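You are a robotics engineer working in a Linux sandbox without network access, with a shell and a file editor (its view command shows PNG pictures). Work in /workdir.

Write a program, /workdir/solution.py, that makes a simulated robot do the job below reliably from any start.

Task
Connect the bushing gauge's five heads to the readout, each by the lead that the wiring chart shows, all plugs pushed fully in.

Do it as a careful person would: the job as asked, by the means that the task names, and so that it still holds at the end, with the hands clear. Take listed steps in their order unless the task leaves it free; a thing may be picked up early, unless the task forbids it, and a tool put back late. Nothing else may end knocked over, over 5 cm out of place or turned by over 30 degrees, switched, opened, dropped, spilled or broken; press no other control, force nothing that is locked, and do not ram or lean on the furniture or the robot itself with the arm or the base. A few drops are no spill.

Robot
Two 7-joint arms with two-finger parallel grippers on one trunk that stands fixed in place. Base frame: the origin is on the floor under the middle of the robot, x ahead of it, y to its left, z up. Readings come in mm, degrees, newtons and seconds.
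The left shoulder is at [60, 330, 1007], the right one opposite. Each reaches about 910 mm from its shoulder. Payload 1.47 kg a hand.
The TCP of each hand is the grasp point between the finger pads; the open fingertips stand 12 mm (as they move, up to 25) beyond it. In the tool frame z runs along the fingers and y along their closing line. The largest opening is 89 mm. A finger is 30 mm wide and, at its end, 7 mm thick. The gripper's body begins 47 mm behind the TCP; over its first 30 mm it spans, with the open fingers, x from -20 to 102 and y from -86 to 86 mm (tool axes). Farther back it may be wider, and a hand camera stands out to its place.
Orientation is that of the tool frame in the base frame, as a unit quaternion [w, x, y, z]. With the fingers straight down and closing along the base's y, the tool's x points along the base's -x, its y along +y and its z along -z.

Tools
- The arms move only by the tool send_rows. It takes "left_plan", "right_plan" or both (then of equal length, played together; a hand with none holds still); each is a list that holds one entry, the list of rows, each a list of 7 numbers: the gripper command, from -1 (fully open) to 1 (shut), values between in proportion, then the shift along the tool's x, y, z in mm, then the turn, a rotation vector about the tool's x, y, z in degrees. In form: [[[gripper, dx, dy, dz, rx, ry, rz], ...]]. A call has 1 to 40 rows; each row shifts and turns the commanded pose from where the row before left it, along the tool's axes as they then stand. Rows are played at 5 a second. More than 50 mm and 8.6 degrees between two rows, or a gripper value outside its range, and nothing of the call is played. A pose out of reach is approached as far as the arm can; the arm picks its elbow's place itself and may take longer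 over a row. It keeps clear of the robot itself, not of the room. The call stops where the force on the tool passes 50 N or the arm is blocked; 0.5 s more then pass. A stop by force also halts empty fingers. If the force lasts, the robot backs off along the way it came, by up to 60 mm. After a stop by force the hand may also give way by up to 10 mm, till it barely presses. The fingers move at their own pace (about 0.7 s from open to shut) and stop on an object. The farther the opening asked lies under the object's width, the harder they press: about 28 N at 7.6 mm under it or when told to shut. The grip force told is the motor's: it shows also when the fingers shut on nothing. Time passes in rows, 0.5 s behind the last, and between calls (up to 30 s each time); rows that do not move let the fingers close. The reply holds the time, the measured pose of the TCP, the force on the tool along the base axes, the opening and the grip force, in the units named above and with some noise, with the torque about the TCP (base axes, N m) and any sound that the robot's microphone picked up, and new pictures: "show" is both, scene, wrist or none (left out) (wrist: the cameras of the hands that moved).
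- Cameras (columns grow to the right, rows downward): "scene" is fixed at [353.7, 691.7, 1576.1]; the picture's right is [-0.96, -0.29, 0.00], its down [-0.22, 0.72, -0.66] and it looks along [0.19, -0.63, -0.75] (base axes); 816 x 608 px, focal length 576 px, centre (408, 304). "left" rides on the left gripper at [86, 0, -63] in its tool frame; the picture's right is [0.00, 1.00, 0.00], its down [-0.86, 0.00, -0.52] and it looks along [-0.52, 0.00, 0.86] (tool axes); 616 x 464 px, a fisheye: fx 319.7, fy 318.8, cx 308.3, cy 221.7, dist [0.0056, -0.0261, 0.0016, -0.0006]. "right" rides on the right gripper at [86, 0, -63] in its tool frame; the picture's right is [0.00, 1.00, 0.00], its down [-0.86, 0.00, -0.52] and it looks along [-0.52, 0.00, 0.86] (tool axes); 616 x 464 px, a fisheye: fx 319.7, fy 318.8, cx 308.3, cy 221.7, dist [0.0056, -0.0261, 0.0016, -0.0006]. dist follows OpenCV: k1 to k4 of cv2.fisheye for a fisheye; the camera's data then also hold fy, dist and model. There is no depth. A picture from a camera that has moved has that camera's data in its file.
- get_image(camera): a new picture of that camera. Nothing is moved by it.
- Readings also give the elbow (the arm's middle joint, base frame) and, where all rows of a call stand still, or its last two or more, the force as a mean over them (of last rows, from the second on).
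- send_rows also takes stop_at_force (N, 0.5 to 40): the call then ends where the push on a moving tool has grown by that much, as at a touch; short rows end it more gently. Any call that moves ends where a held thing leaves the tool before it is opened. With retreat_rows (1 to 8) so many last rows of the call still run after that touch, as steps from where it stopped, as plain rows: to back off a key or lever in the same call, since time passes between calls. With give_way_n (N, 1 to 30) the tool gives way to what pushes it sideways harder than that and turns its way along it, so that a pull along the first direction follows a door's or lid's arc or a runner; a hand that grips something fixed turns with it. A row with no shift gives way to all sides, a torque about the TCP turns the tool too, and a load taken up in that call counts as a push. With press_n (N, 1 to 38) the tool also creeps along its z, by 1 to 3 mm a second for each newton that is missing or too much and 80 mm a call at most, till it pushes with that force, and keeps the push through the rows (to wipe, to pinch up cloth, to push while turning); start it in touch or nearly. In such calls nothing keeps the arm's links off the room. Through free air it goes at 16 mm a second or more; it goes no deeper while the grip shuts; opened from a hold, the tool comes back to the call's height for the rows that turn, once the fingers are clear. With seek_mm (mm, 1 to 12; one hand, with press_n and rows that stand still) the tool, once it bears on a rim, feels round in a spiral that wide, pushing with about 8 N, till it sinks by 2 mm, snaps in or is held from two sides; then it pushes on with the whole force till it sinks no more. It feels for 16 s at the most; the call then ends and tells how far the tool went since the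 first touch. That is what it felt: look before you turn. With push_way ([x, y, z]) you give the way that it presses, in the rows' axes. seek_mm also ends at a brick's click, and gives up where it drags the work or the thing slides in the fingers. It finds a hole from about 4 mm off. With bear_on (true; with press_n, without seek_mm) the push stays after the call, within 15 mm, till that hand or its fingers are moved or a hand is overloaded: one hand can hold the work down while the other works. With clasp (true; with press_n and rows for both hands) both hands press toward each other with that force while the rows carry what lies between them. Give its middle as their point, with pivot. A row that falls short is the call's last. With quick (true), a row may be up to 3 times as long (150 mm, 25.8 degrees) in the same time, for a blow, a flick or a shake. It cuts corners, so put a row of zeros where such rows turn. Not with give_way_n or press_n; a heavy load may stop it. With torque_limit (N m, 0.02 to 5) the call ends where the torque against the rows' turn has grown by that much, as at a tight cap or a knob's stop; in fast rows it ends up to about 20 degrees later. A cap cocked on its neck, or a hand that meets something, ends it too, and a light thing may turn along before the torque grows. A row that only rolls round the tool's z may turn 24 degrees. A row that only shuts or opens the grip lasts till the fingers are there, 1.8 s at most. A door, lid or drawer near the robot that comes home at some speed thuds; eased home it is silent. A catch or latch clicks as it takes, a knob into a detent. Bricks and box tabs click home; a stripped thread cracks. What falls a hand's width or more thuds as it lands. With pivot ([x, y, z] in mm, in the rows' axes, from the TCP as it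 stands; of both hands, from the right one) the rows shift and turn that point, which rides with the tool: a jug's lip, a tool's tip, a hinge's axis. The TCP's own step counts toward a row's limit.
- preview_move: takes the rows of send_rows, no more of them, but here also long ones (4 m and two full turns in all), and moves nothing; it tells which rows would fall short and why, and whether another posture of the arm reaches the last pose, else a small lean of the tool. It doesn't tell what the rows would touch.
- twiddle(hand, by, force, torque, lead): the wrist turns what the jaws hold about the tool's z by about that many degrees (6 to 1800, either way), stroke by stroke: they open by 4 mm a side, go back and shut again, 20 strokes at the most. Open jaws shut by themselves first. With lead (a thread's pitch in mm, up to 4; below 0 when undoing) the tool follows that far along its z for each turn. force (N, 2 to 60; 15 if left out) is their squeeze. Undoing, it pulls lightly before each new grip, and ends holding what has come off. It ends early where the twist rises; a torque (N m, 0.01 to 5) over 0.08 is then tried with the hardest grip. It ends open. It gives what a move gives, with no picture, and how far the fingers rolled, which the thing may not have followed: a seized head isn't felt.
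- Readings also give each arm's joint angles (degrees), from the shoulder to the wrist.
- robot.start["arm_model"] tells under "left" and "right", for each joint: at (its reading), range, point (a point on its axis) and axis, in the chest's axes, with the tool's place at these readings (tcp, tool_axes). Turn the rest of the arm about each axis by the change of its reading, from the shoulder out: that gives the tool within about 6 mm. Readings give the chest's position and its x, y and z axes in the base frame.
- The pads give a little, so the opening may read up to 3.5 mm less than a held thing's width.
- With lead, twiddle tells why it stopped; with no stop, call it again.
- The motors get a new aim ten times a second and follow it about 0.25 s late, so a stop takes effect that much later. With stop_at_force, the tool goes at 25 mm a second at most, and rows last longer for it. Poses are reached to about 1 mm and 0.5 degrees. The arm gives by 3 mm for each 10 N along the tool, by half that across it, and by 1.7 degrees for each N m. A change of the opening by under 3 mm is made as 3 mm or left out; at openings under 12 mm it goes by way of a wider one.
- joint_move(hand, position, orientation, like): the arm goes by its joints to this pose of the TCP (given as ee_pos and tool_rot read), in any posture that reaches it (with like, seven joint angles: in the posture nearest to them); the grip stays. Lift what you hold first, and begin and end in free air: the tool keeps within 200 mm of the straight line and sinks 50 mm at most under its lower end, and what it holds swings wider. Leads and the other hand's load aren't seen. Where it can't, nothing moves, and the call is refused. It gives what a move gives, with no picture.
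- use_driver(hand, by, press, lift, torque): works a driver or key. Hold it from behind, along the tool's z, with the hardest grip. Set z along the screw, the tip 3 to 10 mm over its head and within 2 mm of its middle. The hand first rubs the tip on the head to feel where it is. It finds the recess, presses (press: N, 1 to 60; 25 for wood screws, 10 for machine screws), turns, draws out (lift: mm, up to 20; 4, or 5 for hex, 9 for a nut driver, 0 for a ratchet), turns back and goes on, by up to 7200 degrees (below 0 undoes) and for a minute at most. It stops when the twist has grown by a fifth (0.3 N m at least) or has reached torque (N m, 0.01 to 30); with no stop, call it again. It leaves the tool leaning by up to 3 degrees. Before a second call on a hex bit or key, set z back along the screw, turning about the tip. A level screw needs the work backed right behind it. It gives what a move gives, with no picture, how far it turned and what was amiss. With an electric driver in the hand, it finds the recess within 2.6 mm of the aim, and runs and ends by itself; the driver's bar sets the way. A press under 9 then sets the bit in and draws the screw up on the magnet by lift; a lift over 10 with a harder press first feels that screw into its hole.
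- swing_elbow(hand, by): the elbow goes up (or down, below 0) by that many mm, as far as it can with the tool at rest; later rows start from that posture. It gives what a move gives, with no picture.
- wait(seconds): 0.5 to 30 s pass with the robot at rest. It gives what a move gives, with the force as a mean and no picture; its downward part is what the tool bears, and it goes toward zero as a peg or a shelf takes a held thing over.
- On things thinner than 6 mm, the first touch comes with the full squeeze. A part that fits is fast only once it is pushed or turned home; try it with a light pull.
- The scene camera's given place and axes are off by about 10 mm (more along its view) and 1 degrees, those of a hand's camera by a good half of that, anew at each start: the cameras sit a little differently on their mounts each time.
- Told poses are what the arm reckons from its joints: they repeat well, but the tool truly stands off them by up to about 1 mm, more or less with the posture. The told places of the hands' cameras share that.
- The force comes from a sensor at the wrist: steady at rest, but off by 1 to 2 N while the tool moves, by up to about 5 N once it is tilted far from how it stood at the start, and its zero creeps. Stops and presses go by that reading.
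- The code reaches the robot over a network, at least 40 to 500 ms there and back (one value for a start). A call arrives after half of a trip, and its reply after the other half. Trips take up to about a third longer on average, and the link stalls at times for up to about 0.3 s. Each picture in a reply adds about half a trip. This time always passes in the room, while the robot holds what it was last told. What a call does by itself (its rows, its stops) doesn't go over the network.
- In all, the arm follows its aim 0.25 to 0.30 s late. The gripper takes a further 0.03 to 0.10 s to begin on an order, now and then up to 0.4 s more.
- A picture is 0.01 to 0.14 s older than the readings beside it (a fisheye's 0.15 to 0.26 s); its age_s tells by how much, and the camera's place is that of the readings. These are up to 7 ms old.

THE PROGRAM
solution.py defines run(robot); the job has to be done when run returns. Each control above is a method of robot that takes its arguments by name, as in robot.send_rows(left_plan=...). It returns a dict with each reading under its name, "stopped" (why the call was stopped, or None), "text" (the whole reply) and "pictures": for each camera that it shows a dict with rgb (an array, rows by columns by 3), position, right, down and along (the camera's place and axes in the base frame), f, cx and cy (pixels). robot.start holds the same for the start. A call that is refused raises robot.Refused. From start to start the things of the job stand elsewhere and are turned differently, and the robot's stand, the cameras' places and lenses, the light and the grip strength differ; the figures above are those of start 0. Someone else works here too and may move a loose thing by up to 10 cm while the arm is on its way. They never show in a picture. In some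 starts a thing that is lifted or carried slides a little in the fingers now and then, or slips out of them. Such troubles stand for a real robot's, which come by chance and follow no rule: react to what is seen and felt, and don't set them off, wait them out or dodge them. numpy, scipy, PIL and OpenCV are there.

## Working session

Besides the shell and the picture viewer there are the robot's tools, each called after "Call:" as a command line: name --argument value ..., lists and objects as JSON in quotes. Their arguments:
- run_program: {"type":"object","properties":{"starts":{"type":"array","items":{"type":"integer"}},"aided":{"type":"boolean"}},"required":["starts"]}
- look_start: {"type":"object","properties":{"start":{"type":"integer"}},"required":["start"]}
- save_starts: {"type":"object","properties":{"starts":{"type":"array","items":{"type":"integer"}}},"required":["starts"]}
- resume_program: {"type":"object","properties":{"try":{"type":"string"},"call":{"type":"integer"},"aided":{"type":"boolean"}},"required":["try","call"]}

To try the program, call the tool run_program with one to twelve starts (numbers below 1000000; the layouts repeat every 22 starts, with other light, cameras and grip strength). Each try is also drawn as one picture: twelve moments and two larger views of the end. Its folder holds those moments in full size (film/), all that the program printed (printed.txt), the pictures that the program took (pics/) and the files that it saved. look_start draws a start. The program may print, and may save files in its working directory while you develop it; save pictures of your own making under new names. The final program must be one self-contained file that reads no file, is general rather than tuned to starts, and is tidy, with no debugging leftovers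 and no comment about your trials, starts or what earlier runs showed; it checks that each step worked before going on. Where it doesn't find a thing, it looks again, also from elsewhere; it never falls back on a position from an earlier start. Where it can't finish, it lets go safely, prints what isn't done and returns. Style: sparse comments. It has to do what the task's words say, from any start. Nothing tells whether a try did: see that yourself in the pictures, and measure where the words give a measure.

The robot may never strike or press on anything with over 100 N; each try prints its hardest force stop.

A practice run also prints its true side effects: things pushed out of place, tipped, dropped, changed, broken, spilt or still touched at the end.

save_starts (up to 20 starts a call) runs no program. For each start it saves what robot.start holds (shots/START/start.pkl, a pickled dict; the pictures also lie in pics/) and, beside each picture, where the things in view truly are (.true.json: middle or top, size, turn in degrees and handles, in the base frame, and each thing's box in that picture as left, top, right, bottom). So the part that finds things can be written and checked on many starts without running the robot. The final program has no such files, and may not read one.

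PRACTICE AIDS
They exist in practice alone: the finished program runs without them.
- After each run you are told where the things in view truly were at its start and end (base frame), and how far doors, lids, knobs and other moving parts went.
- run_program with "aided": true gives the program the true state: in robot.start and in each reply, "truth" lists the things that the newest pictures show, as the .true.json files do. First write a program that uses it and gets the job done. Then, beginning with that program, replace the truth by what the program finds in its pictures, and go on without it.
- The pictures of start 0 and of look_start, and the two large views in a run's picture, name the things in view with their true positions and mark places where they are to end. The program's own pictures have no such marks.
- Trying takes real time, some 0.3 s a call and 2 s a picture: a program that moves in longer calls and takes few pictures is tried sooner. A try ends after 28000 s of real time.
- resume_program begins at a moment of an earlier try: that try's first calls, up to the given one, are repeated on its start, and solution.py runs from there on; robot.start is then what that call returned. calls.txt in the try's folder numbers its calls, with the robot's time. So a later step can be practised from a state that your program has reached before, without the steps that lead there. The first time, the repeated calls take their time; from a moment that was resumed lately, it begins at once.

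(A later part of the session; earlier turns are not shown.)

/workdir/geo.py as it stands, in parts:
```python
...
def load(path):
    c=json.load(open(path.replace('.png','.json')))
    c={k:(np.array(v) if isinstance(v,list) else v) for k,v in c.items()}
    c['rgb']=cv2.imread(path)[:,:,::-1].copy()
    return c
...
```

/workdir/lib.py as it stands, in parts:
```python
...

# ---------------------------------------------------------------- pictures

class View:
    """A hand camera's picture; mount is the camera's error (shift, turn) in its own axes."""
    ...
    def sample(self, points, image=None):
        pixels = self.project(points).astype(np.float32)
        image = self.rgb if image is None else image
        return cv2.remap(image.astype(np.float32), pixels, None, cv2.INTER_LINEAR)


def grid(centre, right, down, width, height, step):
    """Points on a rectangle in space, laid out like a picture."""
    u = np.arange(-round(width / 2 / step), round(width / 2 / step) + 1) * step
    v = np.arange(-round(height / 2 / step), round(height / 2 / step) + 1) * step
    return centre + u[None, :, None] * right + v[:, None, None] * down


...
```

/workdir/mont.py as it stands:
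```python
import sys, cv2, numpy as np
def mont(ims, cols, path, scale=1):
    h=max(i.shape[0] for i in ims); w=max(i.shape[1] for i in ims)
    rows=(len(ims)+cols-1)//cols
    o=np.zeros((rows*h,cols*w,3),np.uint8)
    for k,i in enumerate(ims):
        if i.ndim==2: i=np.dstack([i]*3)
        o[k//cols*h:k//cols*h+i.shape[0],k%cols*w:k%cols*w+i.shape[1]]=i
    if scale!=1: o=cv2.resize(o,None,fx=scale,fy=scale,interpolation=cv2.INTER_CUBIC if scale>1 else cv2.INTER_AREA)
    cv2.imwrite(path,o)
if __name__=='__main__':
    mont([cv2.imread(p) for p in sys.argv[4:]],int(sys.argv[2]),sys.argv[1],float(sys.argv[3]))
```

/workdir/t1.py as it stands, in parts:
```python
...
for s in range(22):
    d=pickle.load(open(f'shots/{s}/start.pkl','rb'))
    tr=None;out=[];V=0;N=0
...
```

Call:
run_program --starts '[61,26,32,33,37,41,42]'

```text
start 61: the program ran to its end; ended at 570 s after 260 calls; force stops 0; side effects: none; picture: runs/024_start61/film.png
truly, at the start (base frame, mm): yellow lead middle [633.0, -43.0, 743.0]; yellow plug middle [602.0, 250.0, 746.0], turned -176.0 degrees; yellow plug middle [666.0, -337.0, 746.0], turned 12.0 degrees; red lead middle [506.0, -34.0, 744.0]; red plug middle [492.0, 247.0, 746.0], turned -7.0 degrees; red plug middle [551.0, -316.0, 746.0], turned 177.0 degrees; blue lead middle [671.0, 129.0, 743.0]; blue plug middle [685.0, 423.0, 746.0], turned -1.0 degrees; blue plug middle [680.0, -165.0, 746.0], turned -173.0 degrees; white lead middle [563.0, 98.0, 744.0]; white plug middle [495.0, 369.0, 746.0], turned -155.0 degrees; white plug middle [567.0, -188.0, 746.0], turned 7.0 degrees; green lead middle [541.0, 24.0, 743.0]; green plug middle [557.0, 315.0, 746.0], turned 171.0 degrees; green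 plug middle [516.0, -267.0, 746.0], turned 0.0 degrees
truly, at the end (base frame, mm): yellow lead middle [559.0, 100.0, 753.0]; yellow plug middle [675.0, 300.0, 780.0], turned -88.0 degrees; yellow plug middle [675.0, -65.0, 780.0], turned -90.0 degrees; red lead middle [564.0, 34.0, 763.0]; red plug middle [675.0, 255.0, 780.0], turned -87.0 degrees; red plug middle [675.0, -155.0, 780.0], turned -92.0 degrees; blue lead middle [533.0, 105.0, 757.0]; blue plug middle [675.0, 210.0, 780.0], turned 90.0 degrees; blue plug middle [675.0, -20.0, 780.0], turned 89.0 degrees; white lead middle [554.0, 2.0, 760.0]; white plug middle [675.0, 165.0, 780.0], turned 90.0 degrees; white plug middle [675.0, -200.0, 780.0], turned 90.0 degrees; green lead middle [557.0, -21.0, 759.0]; green plug middle [675.0, 120.0, 780.0], turned 88.0 degrees; green plug middle [675.0, -110.0, 780.0], turned -90.0 degrees; master bushing middle [778.0, 210.0, 831.0], turned -90.0 degrees
All five leads are connected.

start 26: the program ran to its end; ended at 614 s after 279 calls; force stops 0; side effects: none; picture: runs/024_start26/film.png
truly, at the start (base frame, mm): yellow lead middle [549.0, -2.0, 743.0]; yellow plug middle [563.0, 292.0, 746.0], turned 175.0 degrees; yellow plug middle [534.0, -297.0, 746.0], turned 1.0 degrees; red lead middle [383.0, 105.0, 743.0]; red plug middle [388.0, 400.0, 746.0], turned 66.0 degrees; red plug middle [378.0, -190.0, 746.0], turned 1.0 degrees; blue lead middle [534.0, 140.0, 743.0]; blue plug middle [544.0, 434.0, 746.0], turned -1.0 degrees; blue plug middle [524.0, -155.0, 746.0], turned 178.0 degrees; white lead middle [473.0, 129.0, 743.0]; white plug middle [477.0, 423.0, 746.0], turned 179.0 degrees; white plug middle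 [470.0, -166.0, 746.0], turned 0.0 degrees; green lead middle [435.0, 28.0, 743.0]; green plug middle [441.0, 323.0, 746.0], turned 178.0 degrees; green plug middle [431.0, -266.0, 746.0], turned 0.0 degrees; master bushing middle [678.0, 260.0, 831.0], turned -90.0 degrees
truly, at the end (base frame, mm): yellow lead middle [456.0, 149.0, 756.0]; yellow plug middle [575.0, 350.0, 780.0], turned -88.0 degrees; yellow plug middle [575.0, -15.0, 780.0], turned 95.0 degrees; red lead middle [462.0, 98.0, 763.0]; red plug middle [575.0, 305.0, 780.0], turned -89.0 degrees; red plug middle [575.0, -105.0, 780.0], turned 97.0 degrees; blue lead middle [443.0, 134.0, 755.0]; blue plug middle [575.0, 260.0, 780.0], turned -90.0 degrees; blue plug middle [575.0, 30.0, 780.0], turned -95.0 degrees; white lead middle [465.0, 62.0, 755.0]; white plug middle [575.0, 215.0, 780.0], turned 18.0 degrees; white plug middle [575.0, -150.0, 780.0], turned -91.0 degrees; green lead middle [432.0, 52.0, 756.0]; green plug middle [575.0, 170.0, 780.0], turned 84.0 degrees; green plug middle [575.0, -60.0, 780.0], turned -95.0 degrees; master bushing middle [678.0, 260.0, 831.0], turned -90.0 degrees
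All five leads are connected.

start 32: the program ran to its end; ended at 578 s after 253 calls; force stops 0; side effects: none; picture: runs/024_start32/film.png
truly, at the start (base frame, mm): yellow lead middle [472.0, -199.0, 743.0]; yellow plug middle [484.0, 96.0, 746.0], turned 175.0 degrees; yellow plug middle [461.0, -493.0, 746.0], turned 8.0 degrees; red lead middle [434.0, -53.0, 743.0]; red plug middle [426.0, 242.0, 746.0], turned 19.0 degrees; red plug middle [442.0, -348.0, 746.0], turned 5.0 degrees; blue lead middle [571.0, -141.0, 744.0]; blue plug middle [603.0, 152.0, 746.0], turned 175.0 degrees; blue plug middle [553.0, -435.0, 746.0], turned 3.0 degrees; white lead middle [542.0, -6.0, 743.0]; white plug middle [563.0, 286.0, 746.0], turned 175.0 degrees; white plug middle [512.0, -297.0, 746.0], turned -4.0 degrees; green lead middle [539.0, -33.0, 743.0]; green plug middle [474.0, 252.0, 746.0], turned -170.0 degrees; green plug middle [608.0, -317.0, 746.0], turned 19.0 degrees; master bushing middle [728.0, 110.0, 831.0], turned -90.0 degrees
truly, at the end (base frame, mm): yellow lead middle [503.0, 5.0, 755.0]; yellow plug middle [625.0, 200.0, 780.0], turned -88.0 degrees; yellow plug middle [625.0, -165.0, 780.0], turned 105.0 degrees; red lead middle [511.0, -52.0, 758.0]; red plug middle [625.0, 155.0, 780.0], turned -79.0 degrees; red plug middle [625.0, -255.0, 780.0], turned -95.0 degrees; blue lead middle [480.0, -26.0, 756.0]; blue plug middle [625.0, 110.0, 780.0], turned 85.0 degrees; blue plug middle [625.0, -120.0, 780.0], turned -103.0 degrees; white lead middle [516.0, -91.0, 755.0]; white plug middle [625.0, 65.0, 780.0], turned 75.0 degrees; white plug middle [625.0, -300.0, 780.0], turned -92.0 degrees; green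 lead middle [501.0, -73.0, 756.0]; green plug middle [625.0, 20.0, 780.0], turned -88.0 degrees; green plug middle [625.0, -210.0, 780.0], turned -91.0 degrees; master bushing middle [728.0, 110.0, 831.0], turned -90.0 degrees
All five leads are connected.

start 33: the program ran to its end; ended at 571 s after 271 calls; force stops 0; side effects: none; picture: runs/024_start33/film.png
truly, at the start (base frame, mm): yellow lead middle [526.0, 65.0, 743.0]; yellow plug middle [551.0, 359.0, 746.0], turned 173.0 degrees; yellow plug middle [501.0, -229.0, 746.0], turned 0.0 degrees; red lead middle [428.0, 214.0, 743.0]; red plug middle [436.0, 509.0, 746.0], turned 65.0 degrees; red plug middle [420.0, -80.0, 746.0], turned 0.0 degrees; blue lead middle [599.0, 161.0, 743.0]; blue plug middle [604.0, 456.0, 746.0], turned 0.0 degrees; blue plug middle [593.0, -134.0, 746.0], turned 178.0 degrees; white lead middle [481.0, 64.0, 743.0]; white plug middle [507.0, 357.0, 746.0], turned 175.0 degrees; white plug middle [457.0, -230.0, 746.0], turned -4.0 degrees; green lead middle [507.0, 161.0, 743.0]; green plug middle [538.0, 454.0, 746.0], turned 174.0 degrees; green plug middle [477.0, -133.0, 746.0], turned -5.0 degrees; master bushing middle [728.0, 310.0, 831.0], turned -90.0 degrees
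truly, at the end (base frame, mm): yellow lead middle [505.0, 203.0, 755.0]; yellow plug middle [625.0, 400.0, 780.0], turned -102.0 degrees; yellow plug middle [625.0, 35.0, 780.0], turned 89.0 degrees; red lead middle [511.0, 150.0, 763.0]; red plug middle [625.0, 355.0, 780.0], turned -88.0 degrees; red plug middle [625.0, -55.0, 780.0], turned -84.0 degrees; blue lead middle [483.0, 209.0, 755.0]; blue plug middle [625.0, 310.0, 780.0], turned -89.0 degrees; blue plug middle [625.0, 80.0, 780.0], turned -93.0 degrees; white lead middle [500.0, 79.0, 759.0]; white plug middle [625.0, 265.0, 780.0], turned 82.0 degrees; white plug middle [625.0, -100.0, 780.0], turned -96.0 degrees; green lead middle [486.0, 119.0, 756.0]; green plug middle [625.0, 220.0, 780.0], turned 88.0 degrees; green plug middle [625.0, -10.0, 780.0], turned -93.0 degrees; master bushing middle [728.0, 310.0, 831.0], turned -90.0 degrees
All five leads are connected.

start 37: the program ran to its end; ended at 602 s after 272 calls; force stops 0; side effects: none; picture: runs/024_start37/film.png
truly, at the start (base frame, mm): yellow lead middle [619.0, -74.0, 743.0]; yellow plug middle [649.0, 219.0, 746.0], turned -1.0 degrees; yellow plug middle [577.0, -366.0, 746.0], turned 172.0 degrees; red lead middle [555.0, 79.0, 743.0]; red plug middle [558.0, 372.0, 746.0], turned -3.0 degrees; red plug middle [545.0, -213.0, 746.0], turned 178.0 degrees; blue lead middle [662.0, 43.0, 743.0]; blue plug middle [662.0, 338.0, 746.0], turned 0.0 degrees; blue plug middle [659.0, -252.0, 746.0], turned 179.0 degrees; white lead middle [607.0, -94.0, 743.0]; white plug middle [625.0, 198.0, 746.0], turned 168.0 degrees; white plug middle [644.0, -385.0, 746.0], turned 10.0 degrees; green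 lead middle [554.0, 4.0, 743.0]; green plug middle [526.0, 295.0, 746.0], turned -176.0 degrees; green plug middle [575.0, -289.0, 746.0], turned 5.0 degrees; master bushing middle [778.0, 160.0, 831.0], turned -90.0 degrees
truly, at the end (base frame, mm): yellow lead middle [586.0, 28.0, 754.0]; yellow plug middle [675.0, 250.0, 780.0], turned 90.0 degrees; yellow plug middle [675.0, -115.0, 780.0], turned -100.0 degrees; red lead middle [563.0, 1.0, 756.0]; red plug middle [675.0, 205.0, 780.0], turned -71.0 degrees; red plug middle [675.0, -205.0, 780.0], turned -104.0 degrees; blue lead middle [568.0, 37.0, 763.0]; blue plug middle [675.0, 160.0, 780.0], turned -90.0 degrees; blue plug middle [675.0, -70.0, 780.0], turned -95.0 degrees; white lead middle [574.0, -86.0, 756.0]; white plug middle [675.0, 115.0, 780.0], turned 87.0 degrees; white plug middle [675.0, -250.0, 780.0], turned -94.0 degrees; green lead middle [531.0, -39.0, 756.0]; green plug middle [675.0, 70.0, 780.0], turned 81.0 degrees; green plug middle [675.0, -160.0, 780.0], turned 130.0 degrees; master bushing middle [778.0, 160.0, 831.0], turned -90.0 degrees
All five leads are connected.

start 41: the program ran to its end; ended at 524 s after 244 calls; force stops 0; side effects: none; picture: runs/024_start41/film.png
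truly, at the start (base frame, mm): yellow lead middle [501.0, -16.0, 743.0]; yellow plug middle [507.0, 278.0, 746.0], turned 177.0 degrees; yellow plug middle [495.0, -311.0, 746.0], turned 3.0 degrees; red lead middle [373.0, -2.0, 743.0]; red plug middle [373.0, 293.0, 746.0], turned 67.0 degrees; red plug middle [373.0, -297.0, 746.0], turned 2.0 degrees; blue lead middle [535.0, 68.0, 743.0]; blue plug middle [508.0, 362.0, 746.0], turned 6.0 degrees; blue plug middle [559.0, -225.0, 746.0], turned -176.0 degrees; white lead middle [452.0, 103.0, 743.0]; white plug middle [438.0, 397.0, 746.0], turned -176.0 degrees; white plug middle [465.0, -192.0, 746.0], turned 3.0 degrees; green lead middle [419.0, 2.0, 743.0]; green plug middle [405.0, 296.0, 746.0], turned -168.0 degrees; green plug middle [410.0, -293.0, 746.0], turned -2.0 degrees; master bushing middle [678.0, 210.0, 831.0], turned -90.0 degrees
truly, at the end (base frame, mm): yellow lead middle [451.0, 111.0, 755.0]; yellow plug middle [575.0, 300.0, 780.0], turned -86.0 degrees; yellow plug middle [575.0, -65.0, 780.0], turned -100.0 degrees; red lead middle [461.0, 50.0, 761.0]; red plug middle [575.0, 255.0, 780.0], turned -86.0 degrees; red plug middle [575.0, -155.0, 780.0], turned -94.0 degrees; blue lead middle [429.0, 98.0, 754.0]; blue plug middle [575.0, 210.0, 780.0], turned -88.0 degrees; blue plug middle [575.0, -20.0, 780.0], turned -91.0 degrees; white lead middle [450.0, -12.0, 756.0]; white plug middle [575.0, 165.0, 780.0], turned 89.0 degrees; white plug middle [575.0, -200.0, 780.0], turned -103.0 degrees; green lead middle [431.0, 13.0, 757.0]; green plug middle [575.0, 120.0, 780.0], turned 88.0 degrees; green plug middle [575.0, -110.0, 780.0], turned -107.0 degrees; master bushing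 middle [678.0, 210.0, 831.0], turned -90.0 degrees
All five leads are connected.

start 42: the program ran to its end; ended at 580 s after 254 calls; force stops 0; side effects: none; picture: runs/024_start42/film.png
truly, at the start (base frame, mm): yellow lead middle [576.0, -56.0, 743.0]; yellow plug middle [534.0, 234.0, 746.0], turned 0.0 degrees; yellow plug middle [617.0, -348.0, 746.0], turned -171.0 degrees; red lead middle [442.0, 57.0, 743.0]; red plug middle [447.0, 352.0, 746.0], turned 66.0 degrees; red plug middle [438.0, -237.0, 746.0], turned 1.0 degrees; blue lead middle [558.0, -117.0, 744.0]; blue plug middle [625.0, 168.0, 746.0], turned -20.0 degrees; blue plug middle [521.0, -408.0, 746.0], turned 173.0 degrees; white lead middle [505.0, 76.0, 743.0]; white plug middle [492.0, 370.0, 746.0], turned -178.0 degrees; white plug middle [520.0, -219.0, 746.0], turned 3.0 degrees; green lead middle [578.0, 52.0, 744.0]; green plug middle [594.0, 337.0, 746.0], turned 174.0 degrees; green plug middle [558.0, -226.0, 747.0], turned 11.0 degrees; master bushing middle [728.0, 160.0, 831.0], turned -90.0 degrees
truly, at the end (base frame, mm): yellow lead middle [534.0, 33.0, 758.0]; yellow plug middle [625.0, 250.0, 780.0], turned -92.0 degrees; yellow plug middle [625.0, -115.0, 780.0], turned 106.0 degrees; red lead middle [511.0, -5.0, 763.0]; red plug middle [625.0, 205.0, 780.0], turned -29.0 degrees; red plug middle [625.0, -205.0, 780.0], turned 102.0 degrees; blue lead middle [480.0, 27.0, 756.0]; blue plug middle [625.0, 160.0, 780.0], turned -89.0 degrees; blue plug middle [625.0, -70.0, 780.0], turned -94.0 degrees; white lead middle [513.0, -42.0, 756.0]; white plug middle [625.0, 115.0, 780.0], turned 81.0 degrees; white plug middle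 [625.0, -250.0, 780.0], turned -94.0 degrees; green lead middle [543.0, 18.0, 757.0]; green plug middle [625.0, 70.0, 780.0], turned 85.0 degrees; green plug middle [625.0, -160.0, 780.0], turned -89.0 degrees; master bushing middle [728.0, 160.0, 831.0], turned -90.0 degrees
All five leads are connected.
```

```bash
cd /workdir && python check.py runs/024_start*
```

```text
##### runs/024_start26
r-blue 94.4 (524,-155,268) c2.3 o-8.0 l2.5 r4.6 regrip ft9.6
r-yellow 150.4 (534,-297,268) ft7.7
g-yellow 190.5 ROLL [tug yellow [584. 335. 747.] [543. 160. 747.] 42 [-43.   0.  -0.] [-40. -36.  -0.]] short0.1/w3.6
g-yellow 253.8 (567,276,57) c3.2 o-16 l-20.0 r0.0 regrip ft7.4
g-green 311.7 (441,323,89) ft8.1
r-green 354.8 (430,-247,269) ft8.2
g-white 394.3 (476,424,90) ft7.7
g-blue 435.1 (556,490,69) ft7.5
r-red 478.8 (378,-188,278) ft7.6
g-red 517.5 (387,381,83) ft8.0
r-white 557.0 (470,-186,263) ft8.7 i:y-0.5 i:r-0.3 i:b-0.1 i:w0.2 i:g0.1 i:y0.3 i:r-0. i:b0.6 i:w0.6 i:g0.5
##### runs/024_start32
g-blue 97.6 (603,152,84) c1.5 o-8.0 l-15.0 r0.0 regrip ft8.5
g-green 157.5 (472,255,101) short-1.1/w12.8 ft10.6
g-red 200.8 (426,242,91) ft7.7
r-green 246.7 (604,-332,273) c1.5 o-8.0 l15.0 r0.0 regrip ft9.2
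r-blue 304.5 (551,-403,273) ft8.3
r-yellow 348.2 (460,-491,268) ft9.6
g-white 389.2 (562,286,86) ft7.4
g-yellow 432.2 (476,146,97) short-1.2/w12.8 ft8.8
r-red 476.5 (438,-332,281) ft8.1
r-white 516.2 (503,-343,253) ft7.9 i:y-0.3 i:r-0.1 i:b-0.1 i:w0.4 i:g0.2 i:y0.6 i:r0.6 i:b0.6 i:w1.1 i:g0.8
##### runs/024_start33
g-green 92.0 (538,453,84) ft8.6
r-blue 134.8 (594,-134,269) c1.2 o-8.0 l12.5 r0.0 regrip ft8.7
r-yellow 190.0 (503,-229,265) ft8.7
r-green 231.7 (474,-162,267) c2.3 o-8.0 l0.0 r4.6 regrip ft8.7
g-white 284.0 (503,353,72) ft6.4
g-blue 325.0 (620,536,98) regrip ft9.8
g-yellow 379.8 (544,381,86) ft7.2
r-red 420.8 (421,-81,268) c1.2 o0 l0.0 r0.0 short2.0/w12.9 regrip ft8.1
g-red 473.6 (424,426,82) ft7.4
r-white 513.5 (460,-209,274) ft7.9 i:y-0.1 i:r-0.4 i:b-0.1 i:w0.3 i:g0. i:y-0.4 i:r-0.6 i:b0.1 i:w0.1 i:g-0.2
##### runs/024_start37
r-blue 100.1 (658,-251,270) c2.4 o-8.0 l20.0 r0.0 regrip ft11.0
g-white 159.8 (626,200,78) c0.9 o-12 l0.0 r0.0 regrip ft8.2
r-yellow 220.0 (577,-365,263) ft8.7
g-blue 260.5 (650,270,107) c1.5 o-8.0 l-15.0 r0.0 regrip ft9.2
g-yellow 319.4 (657,218,89) c1.9 o-8.0 l-17.5 r0.0 regrip ft8.3
g-green 378.3 (526,299,94) ft6.9
g-red 421.0 (560,375,86) ft7.8
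r-green 462.8 (577,-303,273) ft10.1
r-red 502.3 (542,-208,272) ft9.6
r-white 542.2 (638,-368,287) ft8.8 i:y0.1 i:r0.1 i:b0.4 i:w0.7 i:g0.6 i:y0. i:r-0.1 i:b0.2 i:w0.4 i:g0.
##### runs/024_start41
g-green 91.6 (404,296,102) ft7.8
g-white 132.8 (438,398,95) ft6.7
g-blue 174.9 (508,362,95) ft7.9
r-blue 217.0 (557,-246,262) c1.6 o5 l7.5 r0.0 regrip ft9.9
r-yellow 272.6 (496,-311,269) ft8.0
r-green 313.3 (408,-315,263) ft10.2
g-yellow 351.8 (507,302,105) ft7.5
g-red 391.8 (373,293,87) ft9.1
r-red 430.4 (371,-232,274) ft9.0
r-white 468.6 (473,-264,296) ft9.3 i:y-0.3 i:r-0.4 i:b-0.2 i:w0.3 i:g-0. i:y-0.2 i:r-0.2 i:b-0.1 i:w0.1 i:g-0.1
##### runs/024_start42
r-blue 98.1 (520,-409,264) ft6.2
r-yellow 142.6 (618,-349,279) ft5.8
g-blue 183.8 (633,317,69) c1.4 o5 l-5.0 r0.0 regrip ft9.9
g-green 242.5 (594,339,85) ft6.6
g-white 286.8 (491,371,93) ft6.7
r-green 332.8 (534,-239,273) c0.8 o-12 l0.0 r0.0 regrip ft7.0
r-red 391.8 (437,-236,271) ft5.3
g-red 432.7 (432,274,86) ft8.3
g-yellow 475.2 (505,254,107) ft6.5
r-white 519.6 (523,-277,283) ft5.5 i:y-0.2 i:r-0.2 i:b0.1 i:w0.4 i:g0.3 i:y0.2 i:r0.3 i:b0.5 i:w0.9 i:g0.5
##### runs/024_start61
r-blue 93.7 [tug blue [ 680. -166.  746.] [669.  33. 746.] -84 [-90.  -0.  -0.] [-6. 60.  0.]] short-0.4/w3.2
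g-green 137.9 (557,315,82) ft8.1
g-white 178.1 (495,396,94) ft7.5
r-blue 221.3 (644,-95,294) c3.8 o-20 l10.0 r4.6 regrip ft10.4
r-yellow 275.3 (666,-337,274) ft8.1
g-red 314.4 (492,249,74) ft7.5
g-blue 354.2 (674,458,75) ft7.6
g-yellow 394.9 (583,274,123) ft7.2
r-green 436.8 (514,-268,266) ft6.4
r-red 475.9 (545,-240,288) ft6.6
r-white 513.6 (584,-180,297) ft7.0 i:y-0.4 i:r-0.3 i:b-0.2 i:w0.2 i:g-0.1 i:y0.6 i:r0.4 i:b0.6 i:w0.9 i:g0.6
```

```bash
cd /workdir && grep -l . runs/0{17,18,19,20,24}_*/log.txt | xargs grep -hE "FAILED|STOPPED|seek|JOINT|close None|close hidden|push again" | cut -c1-110 | sed 's/[-0-9.]\+/N/g' | sort | uniq -c | sort -rn | head -30; grep -h "stopped" runs/0{17,18,19,20,24}_*/log.txt | sed 's/.*stopped/stopped/' | sed 's/[0-9]\+/N/g' | sort | uniq -c; cat runs/024_*/printed.txt | sort | uniq -c; head -c 1500 runs/024_start61/calls.txt
```

```text
     21    FAILED the blue cord cannot be pinched
      3     close None
      2    JOINT MOVE REFUSED
      2    FAILED the fingers missed the blue cord
      1    STOPPED the wiring chart could not be read
      1    STOPPED the right hand did not reach [N  N N]
      1    FAILED the white plug is not where it was seen
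      1    FAILED the white plug is no longer there
      1 stopped (right hand): the arm was blocked (forearm on something outside); the commanded pose is now the measured one [ -N.N   N.N  N.N  N.N  -N.    N.N -N.N] [ N. -N. N.]
      1 stopped (right hand): the arm was blocked (forearm on something outside); the commanded pose is now the measured one [ -N.N   N.N  N.N  N.N  -N.    N.N -N.N] [ N.N -N.N N.N]
    430 stopped in row N (left hand): the force on the tool changed by as much as was asked; the  
    137 stopped in row N (left hand): the force on the tool changed by as much as was asked; the  SNAP
     83 stopped in row N (left hand): the force on the tool changed by as much as was asked; the c 
    427 stopped in row N (right hand): the force on the tool changed by as much as was asked; the 
     61 stopped in row N (right hand): the force on the tool changed by as much as was asked; the  
    134 stopped in row N (right hand): the force on the tool changed by as much as was asked; the SNAP
      7 All five leads are connected.
1 3.6 s joint_move
2 7.3 s joint_move
3 10.1 s send_rows
4 12.8 s send_rows
5 14.6 s send_rows
6 16.5 s send_rows
7 19.4 s send_rows
8 22.0 s send_rows
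9 25.5 s send_rows
10 27.5 s joint_move
11 30.3 s send_rows
12 32.6 s send_rows
13 34.5 s send_rows
14 36.3 s send_rows
15 39.2 s send_rows
16 41.9 s send_rows
17 45.1 s send_rows
18 49.3 s send_rows
19 53.2 s send_rows
20 57.5 s joint_move
21 58.9 s send_rows
22 62.4 s send_rows
23 64.0 s send_rows
24 67.6 s send_rows
25 69.4 s send_rows
26 71.0 s send_rows
27 73.2 s joint_move
28 74.7 s joint_move
29 76.1 s send_rows
30 79.8 s send_rows
31 81.4 s send_rows
32 84.6 s send_rows
33 86.4 s send_rows
34 88.0 s send_rows
35 90.1 s joint_move
36 91.5 s send_rows
37 93.7 s send_rows
38 97.5 s send_rows
39 99.5 s send_rows
40 102.9 s send_rows
41 107.3 s send_rows
42 108.9 s send_rows
43 112.2 s send_rows
44 113.0 s send_rows
45 114.2 s send_rows
46 116.0 s send_rows
47 123.0 s send_rows
48 127.8 s send_rows
49 129.2 s send_rows
50 130.4 s send_rows
51 132.0 s send_rows
52 133.6 s send_rows
53 136.4 s joint_move
54 137.9 s send_rows
55 140.0 s send_rows
56 143.6 s send_rows
57 146.4 s send_rows
58 147.6 s send_rows
59 149.2 s send_rows
60 151.7 s send_rows
61 152.5 s send_rows
62 153.7 s send_rows
63 157.9 s send_rows
64 159.3 s send_rows
65 160.8 s send_rows
66 164.2 s send_rows
67 166.7 s send_rows
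68 170.3 s send_rows
69 171.5 s send_rows
70 173.3 s send_rows
71 175.1 s send_rows
72 176.7 s joint_move
73 178.1 s send_rows
74 180.1
```

View /workdir/runs/024_start61/film.png

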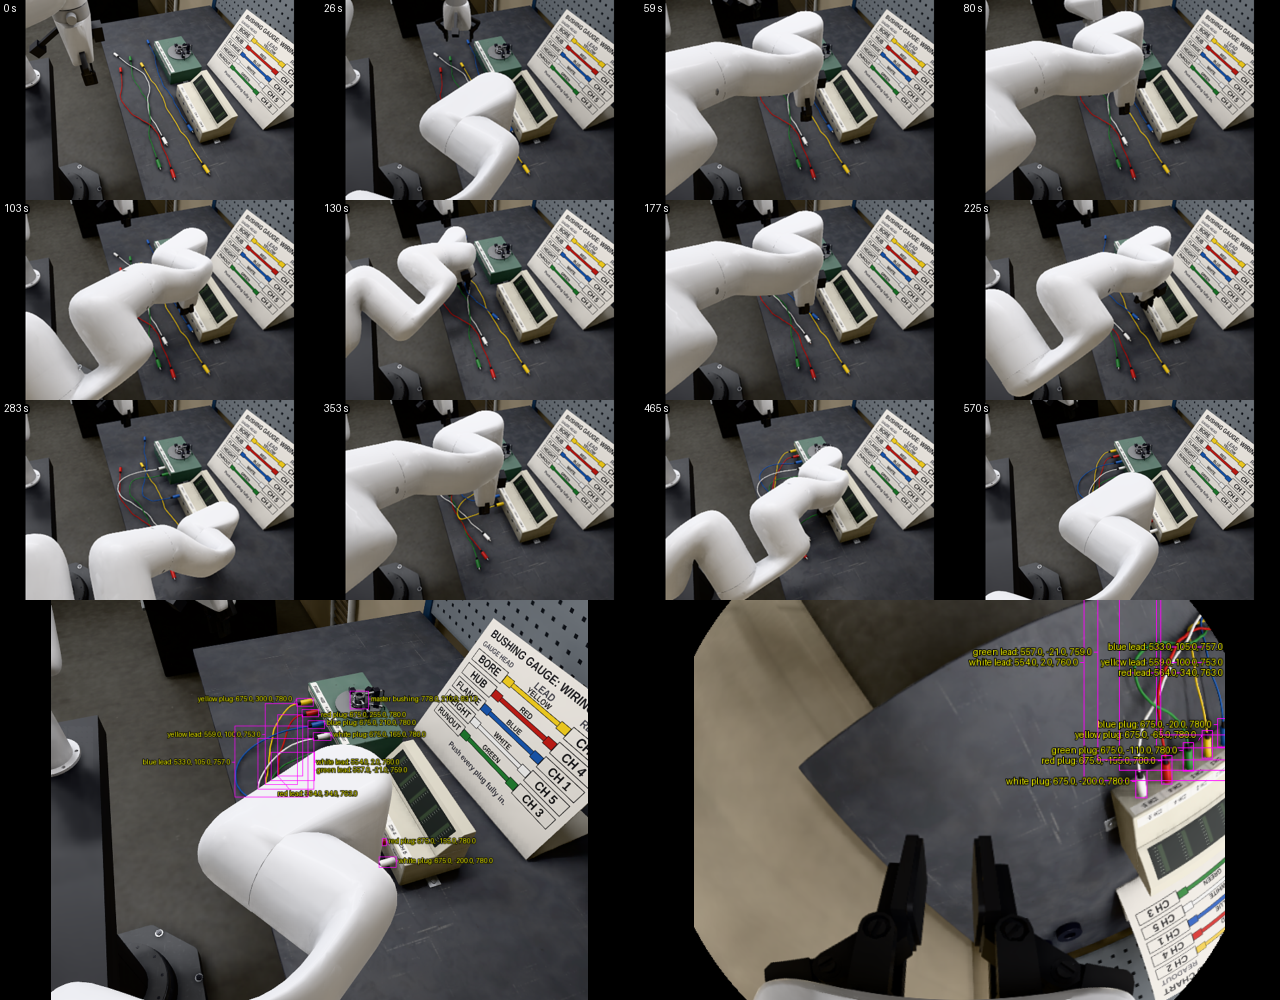

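```bash
cd /workdir && grep -n -B6 -A3 "arm was blocked" runs/0*/log.txt | cut -c1-260; grep -n -B3 -A3 "JOINT MOVE REF" runs/0{17,18,19,20,24}_*/log.txt | cut -c1-220
```

```text
runs/024_start33/log.txt:1:      jm 4.2 [ 506.2 -369.8  980.2] stopped (right hand): the arm was blocked (forearm on something outside); the commanded pose is now the measured one [ -88.1   52.9  107.3  116.7  -50.    85.6 -117.3] [ 118. -552. 1196.]
runs/024_start33/log.txt-2-      jm 8.3 [499.9 380.1 980.1] None [ -88.    57.1  108.7  116.6  -52.6   89.6 -116.1] [ 118.   565.  1179.8]
runs/024_start33/log.txt-3-      mv l 11.1 [475.8 200.  916.6] [ 0.9  0.  -0.7] [ 0.  -1.1  0.5] 88.8 -103.2  
runs/024_start33/log.txt-4-   row 1.2 [633.7 313.3 776.8] 1.3
--
runs/024_start33/log.txt-485-    inspect green (array([-0.2,  0.5]), 0.06)
runs/024_start33/log.txt-486-      mv r 562.3 [580. -25. 960.] [ 0.2 -0.1 -0.1] [-0.5  0.3  0.2] 21.4 -124.7  
runs/024_start33/log.txt-487-      jm 563.8 [504.3 -95.  977.8] None [ -42.    22.1   79.5  107.4  -23.5   69.9 -124.8] [ 183. -371. 1275.]
runs/024_start33/log.txt-488-      mv l 565.4 [ 503.2  394.1 1027.9] [0.1 0.1 0. ] [-0.8 -0.5 -0.6] 21.4 -139.7  
runs/024_start33/log.txt-489-      jm 566.7 [499.9 380.2 979.8] None [ -87.5   57.   108.5  116.2  -52.6   90.1 -115.7] [ 120.   564.1 1179.7]
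runs/024_start33/log.txt-490-      mv r 568.3 [ 504.   -94.9 1027.8] [ 0.9  0.1 -0.6] [-0.4  0.4 -0.5] 21.4 -126.7  
runs/024_start33/log.txt:491:      jm 570.9 [ 501.5 -371.   979.4] stopped (right hand): the arm was blocked (forearm on something outside); the commanded pose is now the measured one [ -88.2   52.6  107.2  116.6  -49.    86.4 -118.1] [ 117.1 -552.2 1196.9]
runs/017_start6/log.txt-1-      jm 3.7 [ 500.  -380.5  980.1] None [ -87.9   57.2  108.8  116.6  -52.8   89.7 -115.8] [ 118.  -565.  1180.1]
runs/017_start6/log.txt:2:   JOINT MOVE REFUSED
runs/017_start6/log.txt-3-      mv l 6.0 [500. 380. 980.] [-0.2  0.8  0. ] [ 0.5 -0.1  0.3] 88.7 -153.6  
runs/017_start6/log.txt-4-      jm 6.0 [499.8 380.8 980. ] None [  25.4   -6.5  -30.8  121.    -3.6   64.6 -153.6] [  82.1  349.  1303. ]
runs/017_start6/log.txt-5-      mv l 8.9 [475.8 200.  916.6] [-1.1 -0.3 -0.3] [0.2 0.2 0.5] 88.7 -131.6  
--
runs/018_start6/log.txt-1-      jm 3.7 [ 500.  -380.5  980.1] None [ -87.9   57.2  108.8  116.6  -52.8   89.7 -115.8] [ 118.  -565.  1180.1]
runs/018_start6/log.txt:2:   JOINT MOVE REFUSED
runs/018_start6/log.txt-3-      mv l 6.0 [500. 380. 980.] [-0.2  0.8  0. ] [ 0.5 -0.1  0.3] 88.7 -153.6  
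runs/018_start6/log.txt-4-      jm 6.0 [499.8 380.8 980. ] None [  25.4   -6.5  -30.8  121.    -3.6   64.6 -153.6] [  82.1  349.  1303. ]
runs/018_start6/log.txt-5-      mv l 8.9 [475.8 200.  916.6] [-1.1 -0.3 -0.3] [0.2 0.2 0.5] 88.7 -131.6  
```

```bash
cd /workdir && ls runs/024_start33/film; cat kin.py | head -40; python mont.py v/a.png 2 1 shots/11/pics/000_scene.png runs/024_start33/film/$(ls runs/024_start33/film | sed -n 2p) shots/11/pics/000_right.png runs/024_start33/film/$(ls runs/024_start33/film | sed -n 12p)
```

```text
00_0s.png
01_26s.png
02_54s.png
03_87s.png
04_112s.png
05_142s.png
06_180s.png
07_228s.png
08_284s.png
09_372s.png
10_460s.png
11_571s.png
import pickle
from lib import *
AM=pickle.load(open('shots/0/start.pkl','rb'))['arm_model']
def fk(side,q):
    m=AM[side];R=np.eye(3);t=np.zeros(3);pts=[]
    for a,p,w,x in zip(m['at'],m['point'],m['axis'],q):
        p=np.array(p);pts.append(R@p+t)
        r=Rotation.from_rotvec(unit(np.array(w))*(x-a),degrees=True).as_matrix()
        t=t+R@(p-r@p);R=R@r
    return R@m['tcp']+t+[0,0,1007],R@np.array(m['tool_axes']).T,np.array(pts)+[0,0,1007]
def ik(side,p,A,j1,q0=(30,30,100,-20,60,-130)):
    def f(x):
        P,R,_=fk(side,[j1,*x]);return np.r_[P-p,200*Rotation.from_matrix(R.T@A).as_rotvec()]
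    r=least_squares(f,q0);return np.r_[j1,r.x].round(0),round(r.cost,2),fk(side,[j1,*r.x])[2][3].round()
if __name__=='__main__':
  for p,y in [((660,400,800),0),((560,400,800),0),((660,200,800),0),((660,20,800),0),((650,520,765),90),((380,300,765),90),((480,100,765),90),((520,330,980),30)]:
    print(p,y)
    for j1 in (20,0,-20,-40,-60): print('   ',ik('left',np.array(p),attitude(y),j1))
  print(ik('right',np.array([520,-330,980]),attitude(-30),-40))
```

View /workdir/v/a.png

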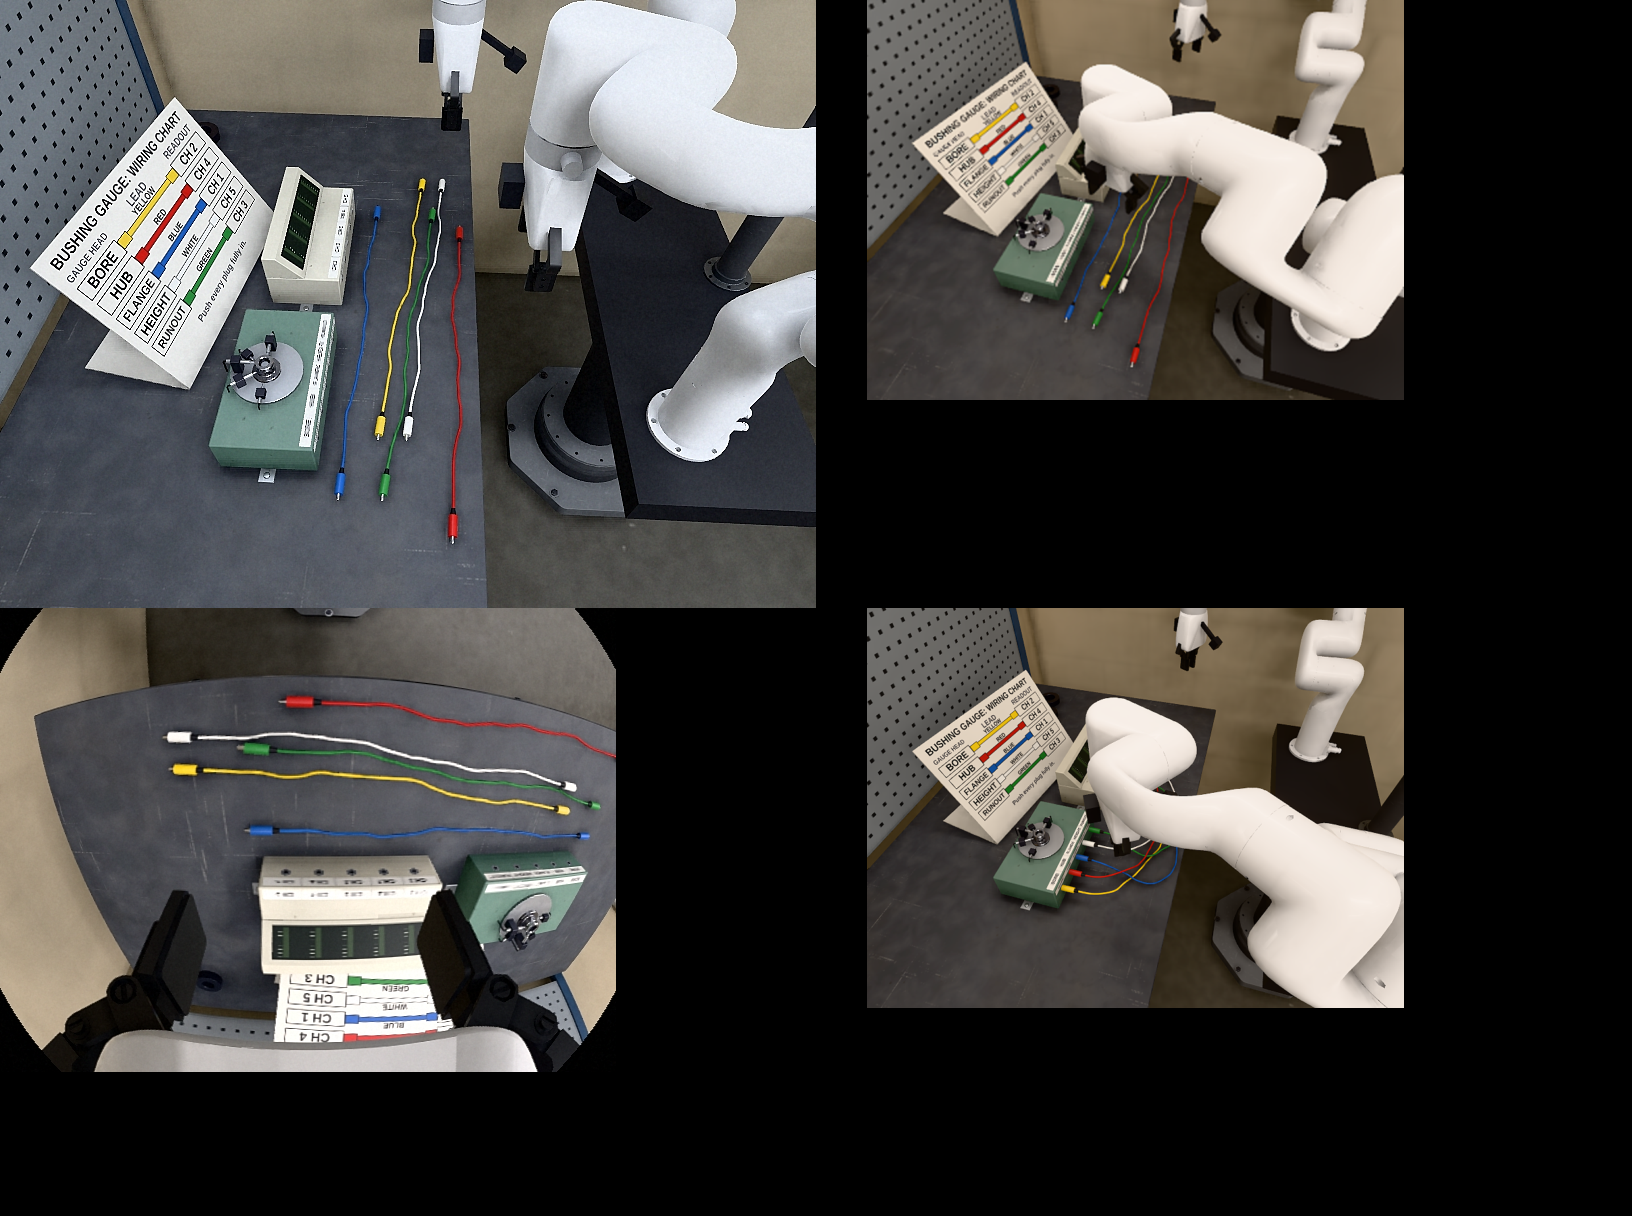

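```bash
cd /workdir && cat > t11.py <<'E'
from lib import *
import pickle,json
from mont import mont
ims=[]
for s in (11,10,6,4,0,17):
    st=pickle.load(open(f'shots/{s}/start.pkl','rb'))
    t=json.load(open(f'shots/{s}/pics/000_scene.true.json'))
    P=grid(np.array([200.,0,0]),np.array([0,-1.,0]),np.array([-1.,0,0]),3000,2400,6)
    out=0
    im=[View(st['pictures'][c]).sample(P) for c in ('left','right')]
    o=np.where((P[...,1:2]>0),im[0],im[1]).astype(np.uint8)[...,::-1].copy()
    for y in range(-1400,1500,200):
        u=int((1500-y)/6); cv2.line(o,(u,0),(u,400),(0,255,255) if y else (0,0,255),1); cv2.putText(o,str(y//100),(u,390),0,0.35,(255,255,255))
    cv2.putText(o,str(s),(5,20),0,0.7,(0,255,0),2)
    ims.append(o)
mont(ims,3,'v/a.png',1.2)
E
python t11.py; cat t4.py | head -20; python - <<'E'
import json
for s in range(22):
    import pickle
    st=pickle.load(open(f'/workdir/shots/{s}/start.pkl','rb'))
    b=[]
    for c in ('scene','left','right'):
        t=json.load(open(f'/workdir/shots/{s}/pics/000_{c}.true.json'))
        t=t if isinstance(t,list) else t.get('things',t)
        b+=[x for x in t if 'bushing' in str(x.get('name'))]
    print(s,b[0].get('middle') if b else None, st['left_ee_pos'],st['right_ee_pos'],st['left_elbow'],st['right_elbow'])
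E
```

```text
import json,numpy as np
for s in range(22):
    T={}
    for c in ('scene','left','right'):
        for t in json.load(open(f'shots/{s}/pics/000_{c}.true.json'))['things']:
            T[(t['name'],tuple(np.round(t['centre'])))]=t
    b=[k[1] for k in T if 'bushing' in k[0]]
    P=sorted([(k[0][0],int(k[1][0]),int(k[1][1])) for k in T if 'plug' in k[0]],key=lambda p:-p[2])
    print(s,(int(b[0][0]-88),int(b[0][1])) if b else None,' '.join(f'{a}({x},{y})' for a,x,y in P))
0 None [347.0, 181.5, 1122.6] [366.4, -139.1, 1118.1] [21.1, 439.9, 1281.1] [40.0, -404.0, 1295.2]
1 None [386.6, 253.5, 1052.9] [384.0, -75.8, 1059.5] [50.0, 508.0, 1246.0] [51.1, -342.8, 1304.0]
2 None [450.9, 103.7, 1042.9] [330.7, -210.0, 1121.9] [81.0, 317.1, 1303.9] [12.9, -471.0, 1265.0]
3 None [366.4, 137.9, 1076.2] [379.8, -263.0, 1092.9] [39.2, 410.9, 1292.9] [45.1, -507.1, 1246.0]
4 None [445.8, 328.3, 1053.4] [384.2, -75.8, 1103.3] [32.0, 225.0, 1284.0] [52.0, -340.1, 1303.9]
5 None [363.6, 145.7, 1088.2] [403.4, -227.5, 1060.1] [37.3, 416.1, 1291.0] [62.8, -481.1, 1263.9]
6 None [415.7, 203.9, 1046.7] [365.2, -140.5, 1105.6] [25.0, 376.1, 1299.1] [35.1, -402.9, 1293.9]
7 None [429.5, 254.4, 1080.0] [454.5, -88.5, 1033.4] [61.0, 462.0, 1274.0] [90.3, -309.9, 1303.1]
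8 None [357.6, 159.2, 1117.7] [422.7, -189.0, 1072.6] [32.0, 421.9, 1289.0] [83.2, -443.9, 1281.0]
9 None [412.2, 212.9, 1057.9] [385.1, -74.3, 1129.0] [53.0, 444.0, 1282.0] [54.9, -334.1, 1305.0]
10 None [383.5, 78.4, 1056.9] [403.3, -226.8, 1032.6] [53.0, 349.1, 1303.9] [64.1, -485.0, 1261.0]
11 None [360.2, 290.8, 1083.7] [457.7, -70.1, 1047.0] [10.9, 513.1, 1237.1] [100.1, -303.0, 1300.9]
12 None [383.8, 78.3, 1102.4] [351.5, -172.4, 1102.2] [55.0, 346.1, 1304.0] [28.0, -440.8, 1280.9]
13 None [364.3, 143.8, 1083.1] [359.6, -154.3, 1085.1] [37.0, 414.8, 1291.2] [28.1, -419.2, 1288.9]
14 None [427.7, 175.8, 1067.8] [367.4, -135.4, 1129.5] [57.1, 386.9, 1299.1] [40.0, -394.9, 1296.8]
15 None [451.9, 666.0, 1080.1] [433.2, -162.7, 1054.6] [134.0, 382.8, 1289.9] [92.9, -421.0, 1289.0]
16 None [362.9, 147.0, 1096.6] [424.6, -184.8, 1053.6] [36.0, 416.0, 1290.9] [84.9, -443.0, 1280.8]
17 None [367.6, 137.1, 1112.2] [435.6, -156.4, 1036.6] [45.2, 407.0, 1293.9] [92.8, -411.9, 1291.1]
18 None [384.9, 71.7, 1100.4] [435.4, -258.0, 1080.2] [50.0, 332.1, 1304.0] [105.9, -511.0, 1239.1]
19 None [424.3, 184.9, 1064.0] [354.0, -167.7, 1097.3] [37.0, 365.1, 1301.9] [31.1, -437.8, 1283.0]
20 None [364.1, 141.7, 1107.6] [398.0, -236.5, 1065.1] [37.8, 407.9, 1293.0] [57.0, -488.0, 1260.1]
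21 None [375.6, 270.2, 1089.6] [371.0, -125.3, 1120.4] [45.1, 517.1, 1238.0] [41.1, -386.0, 1299.0]
```

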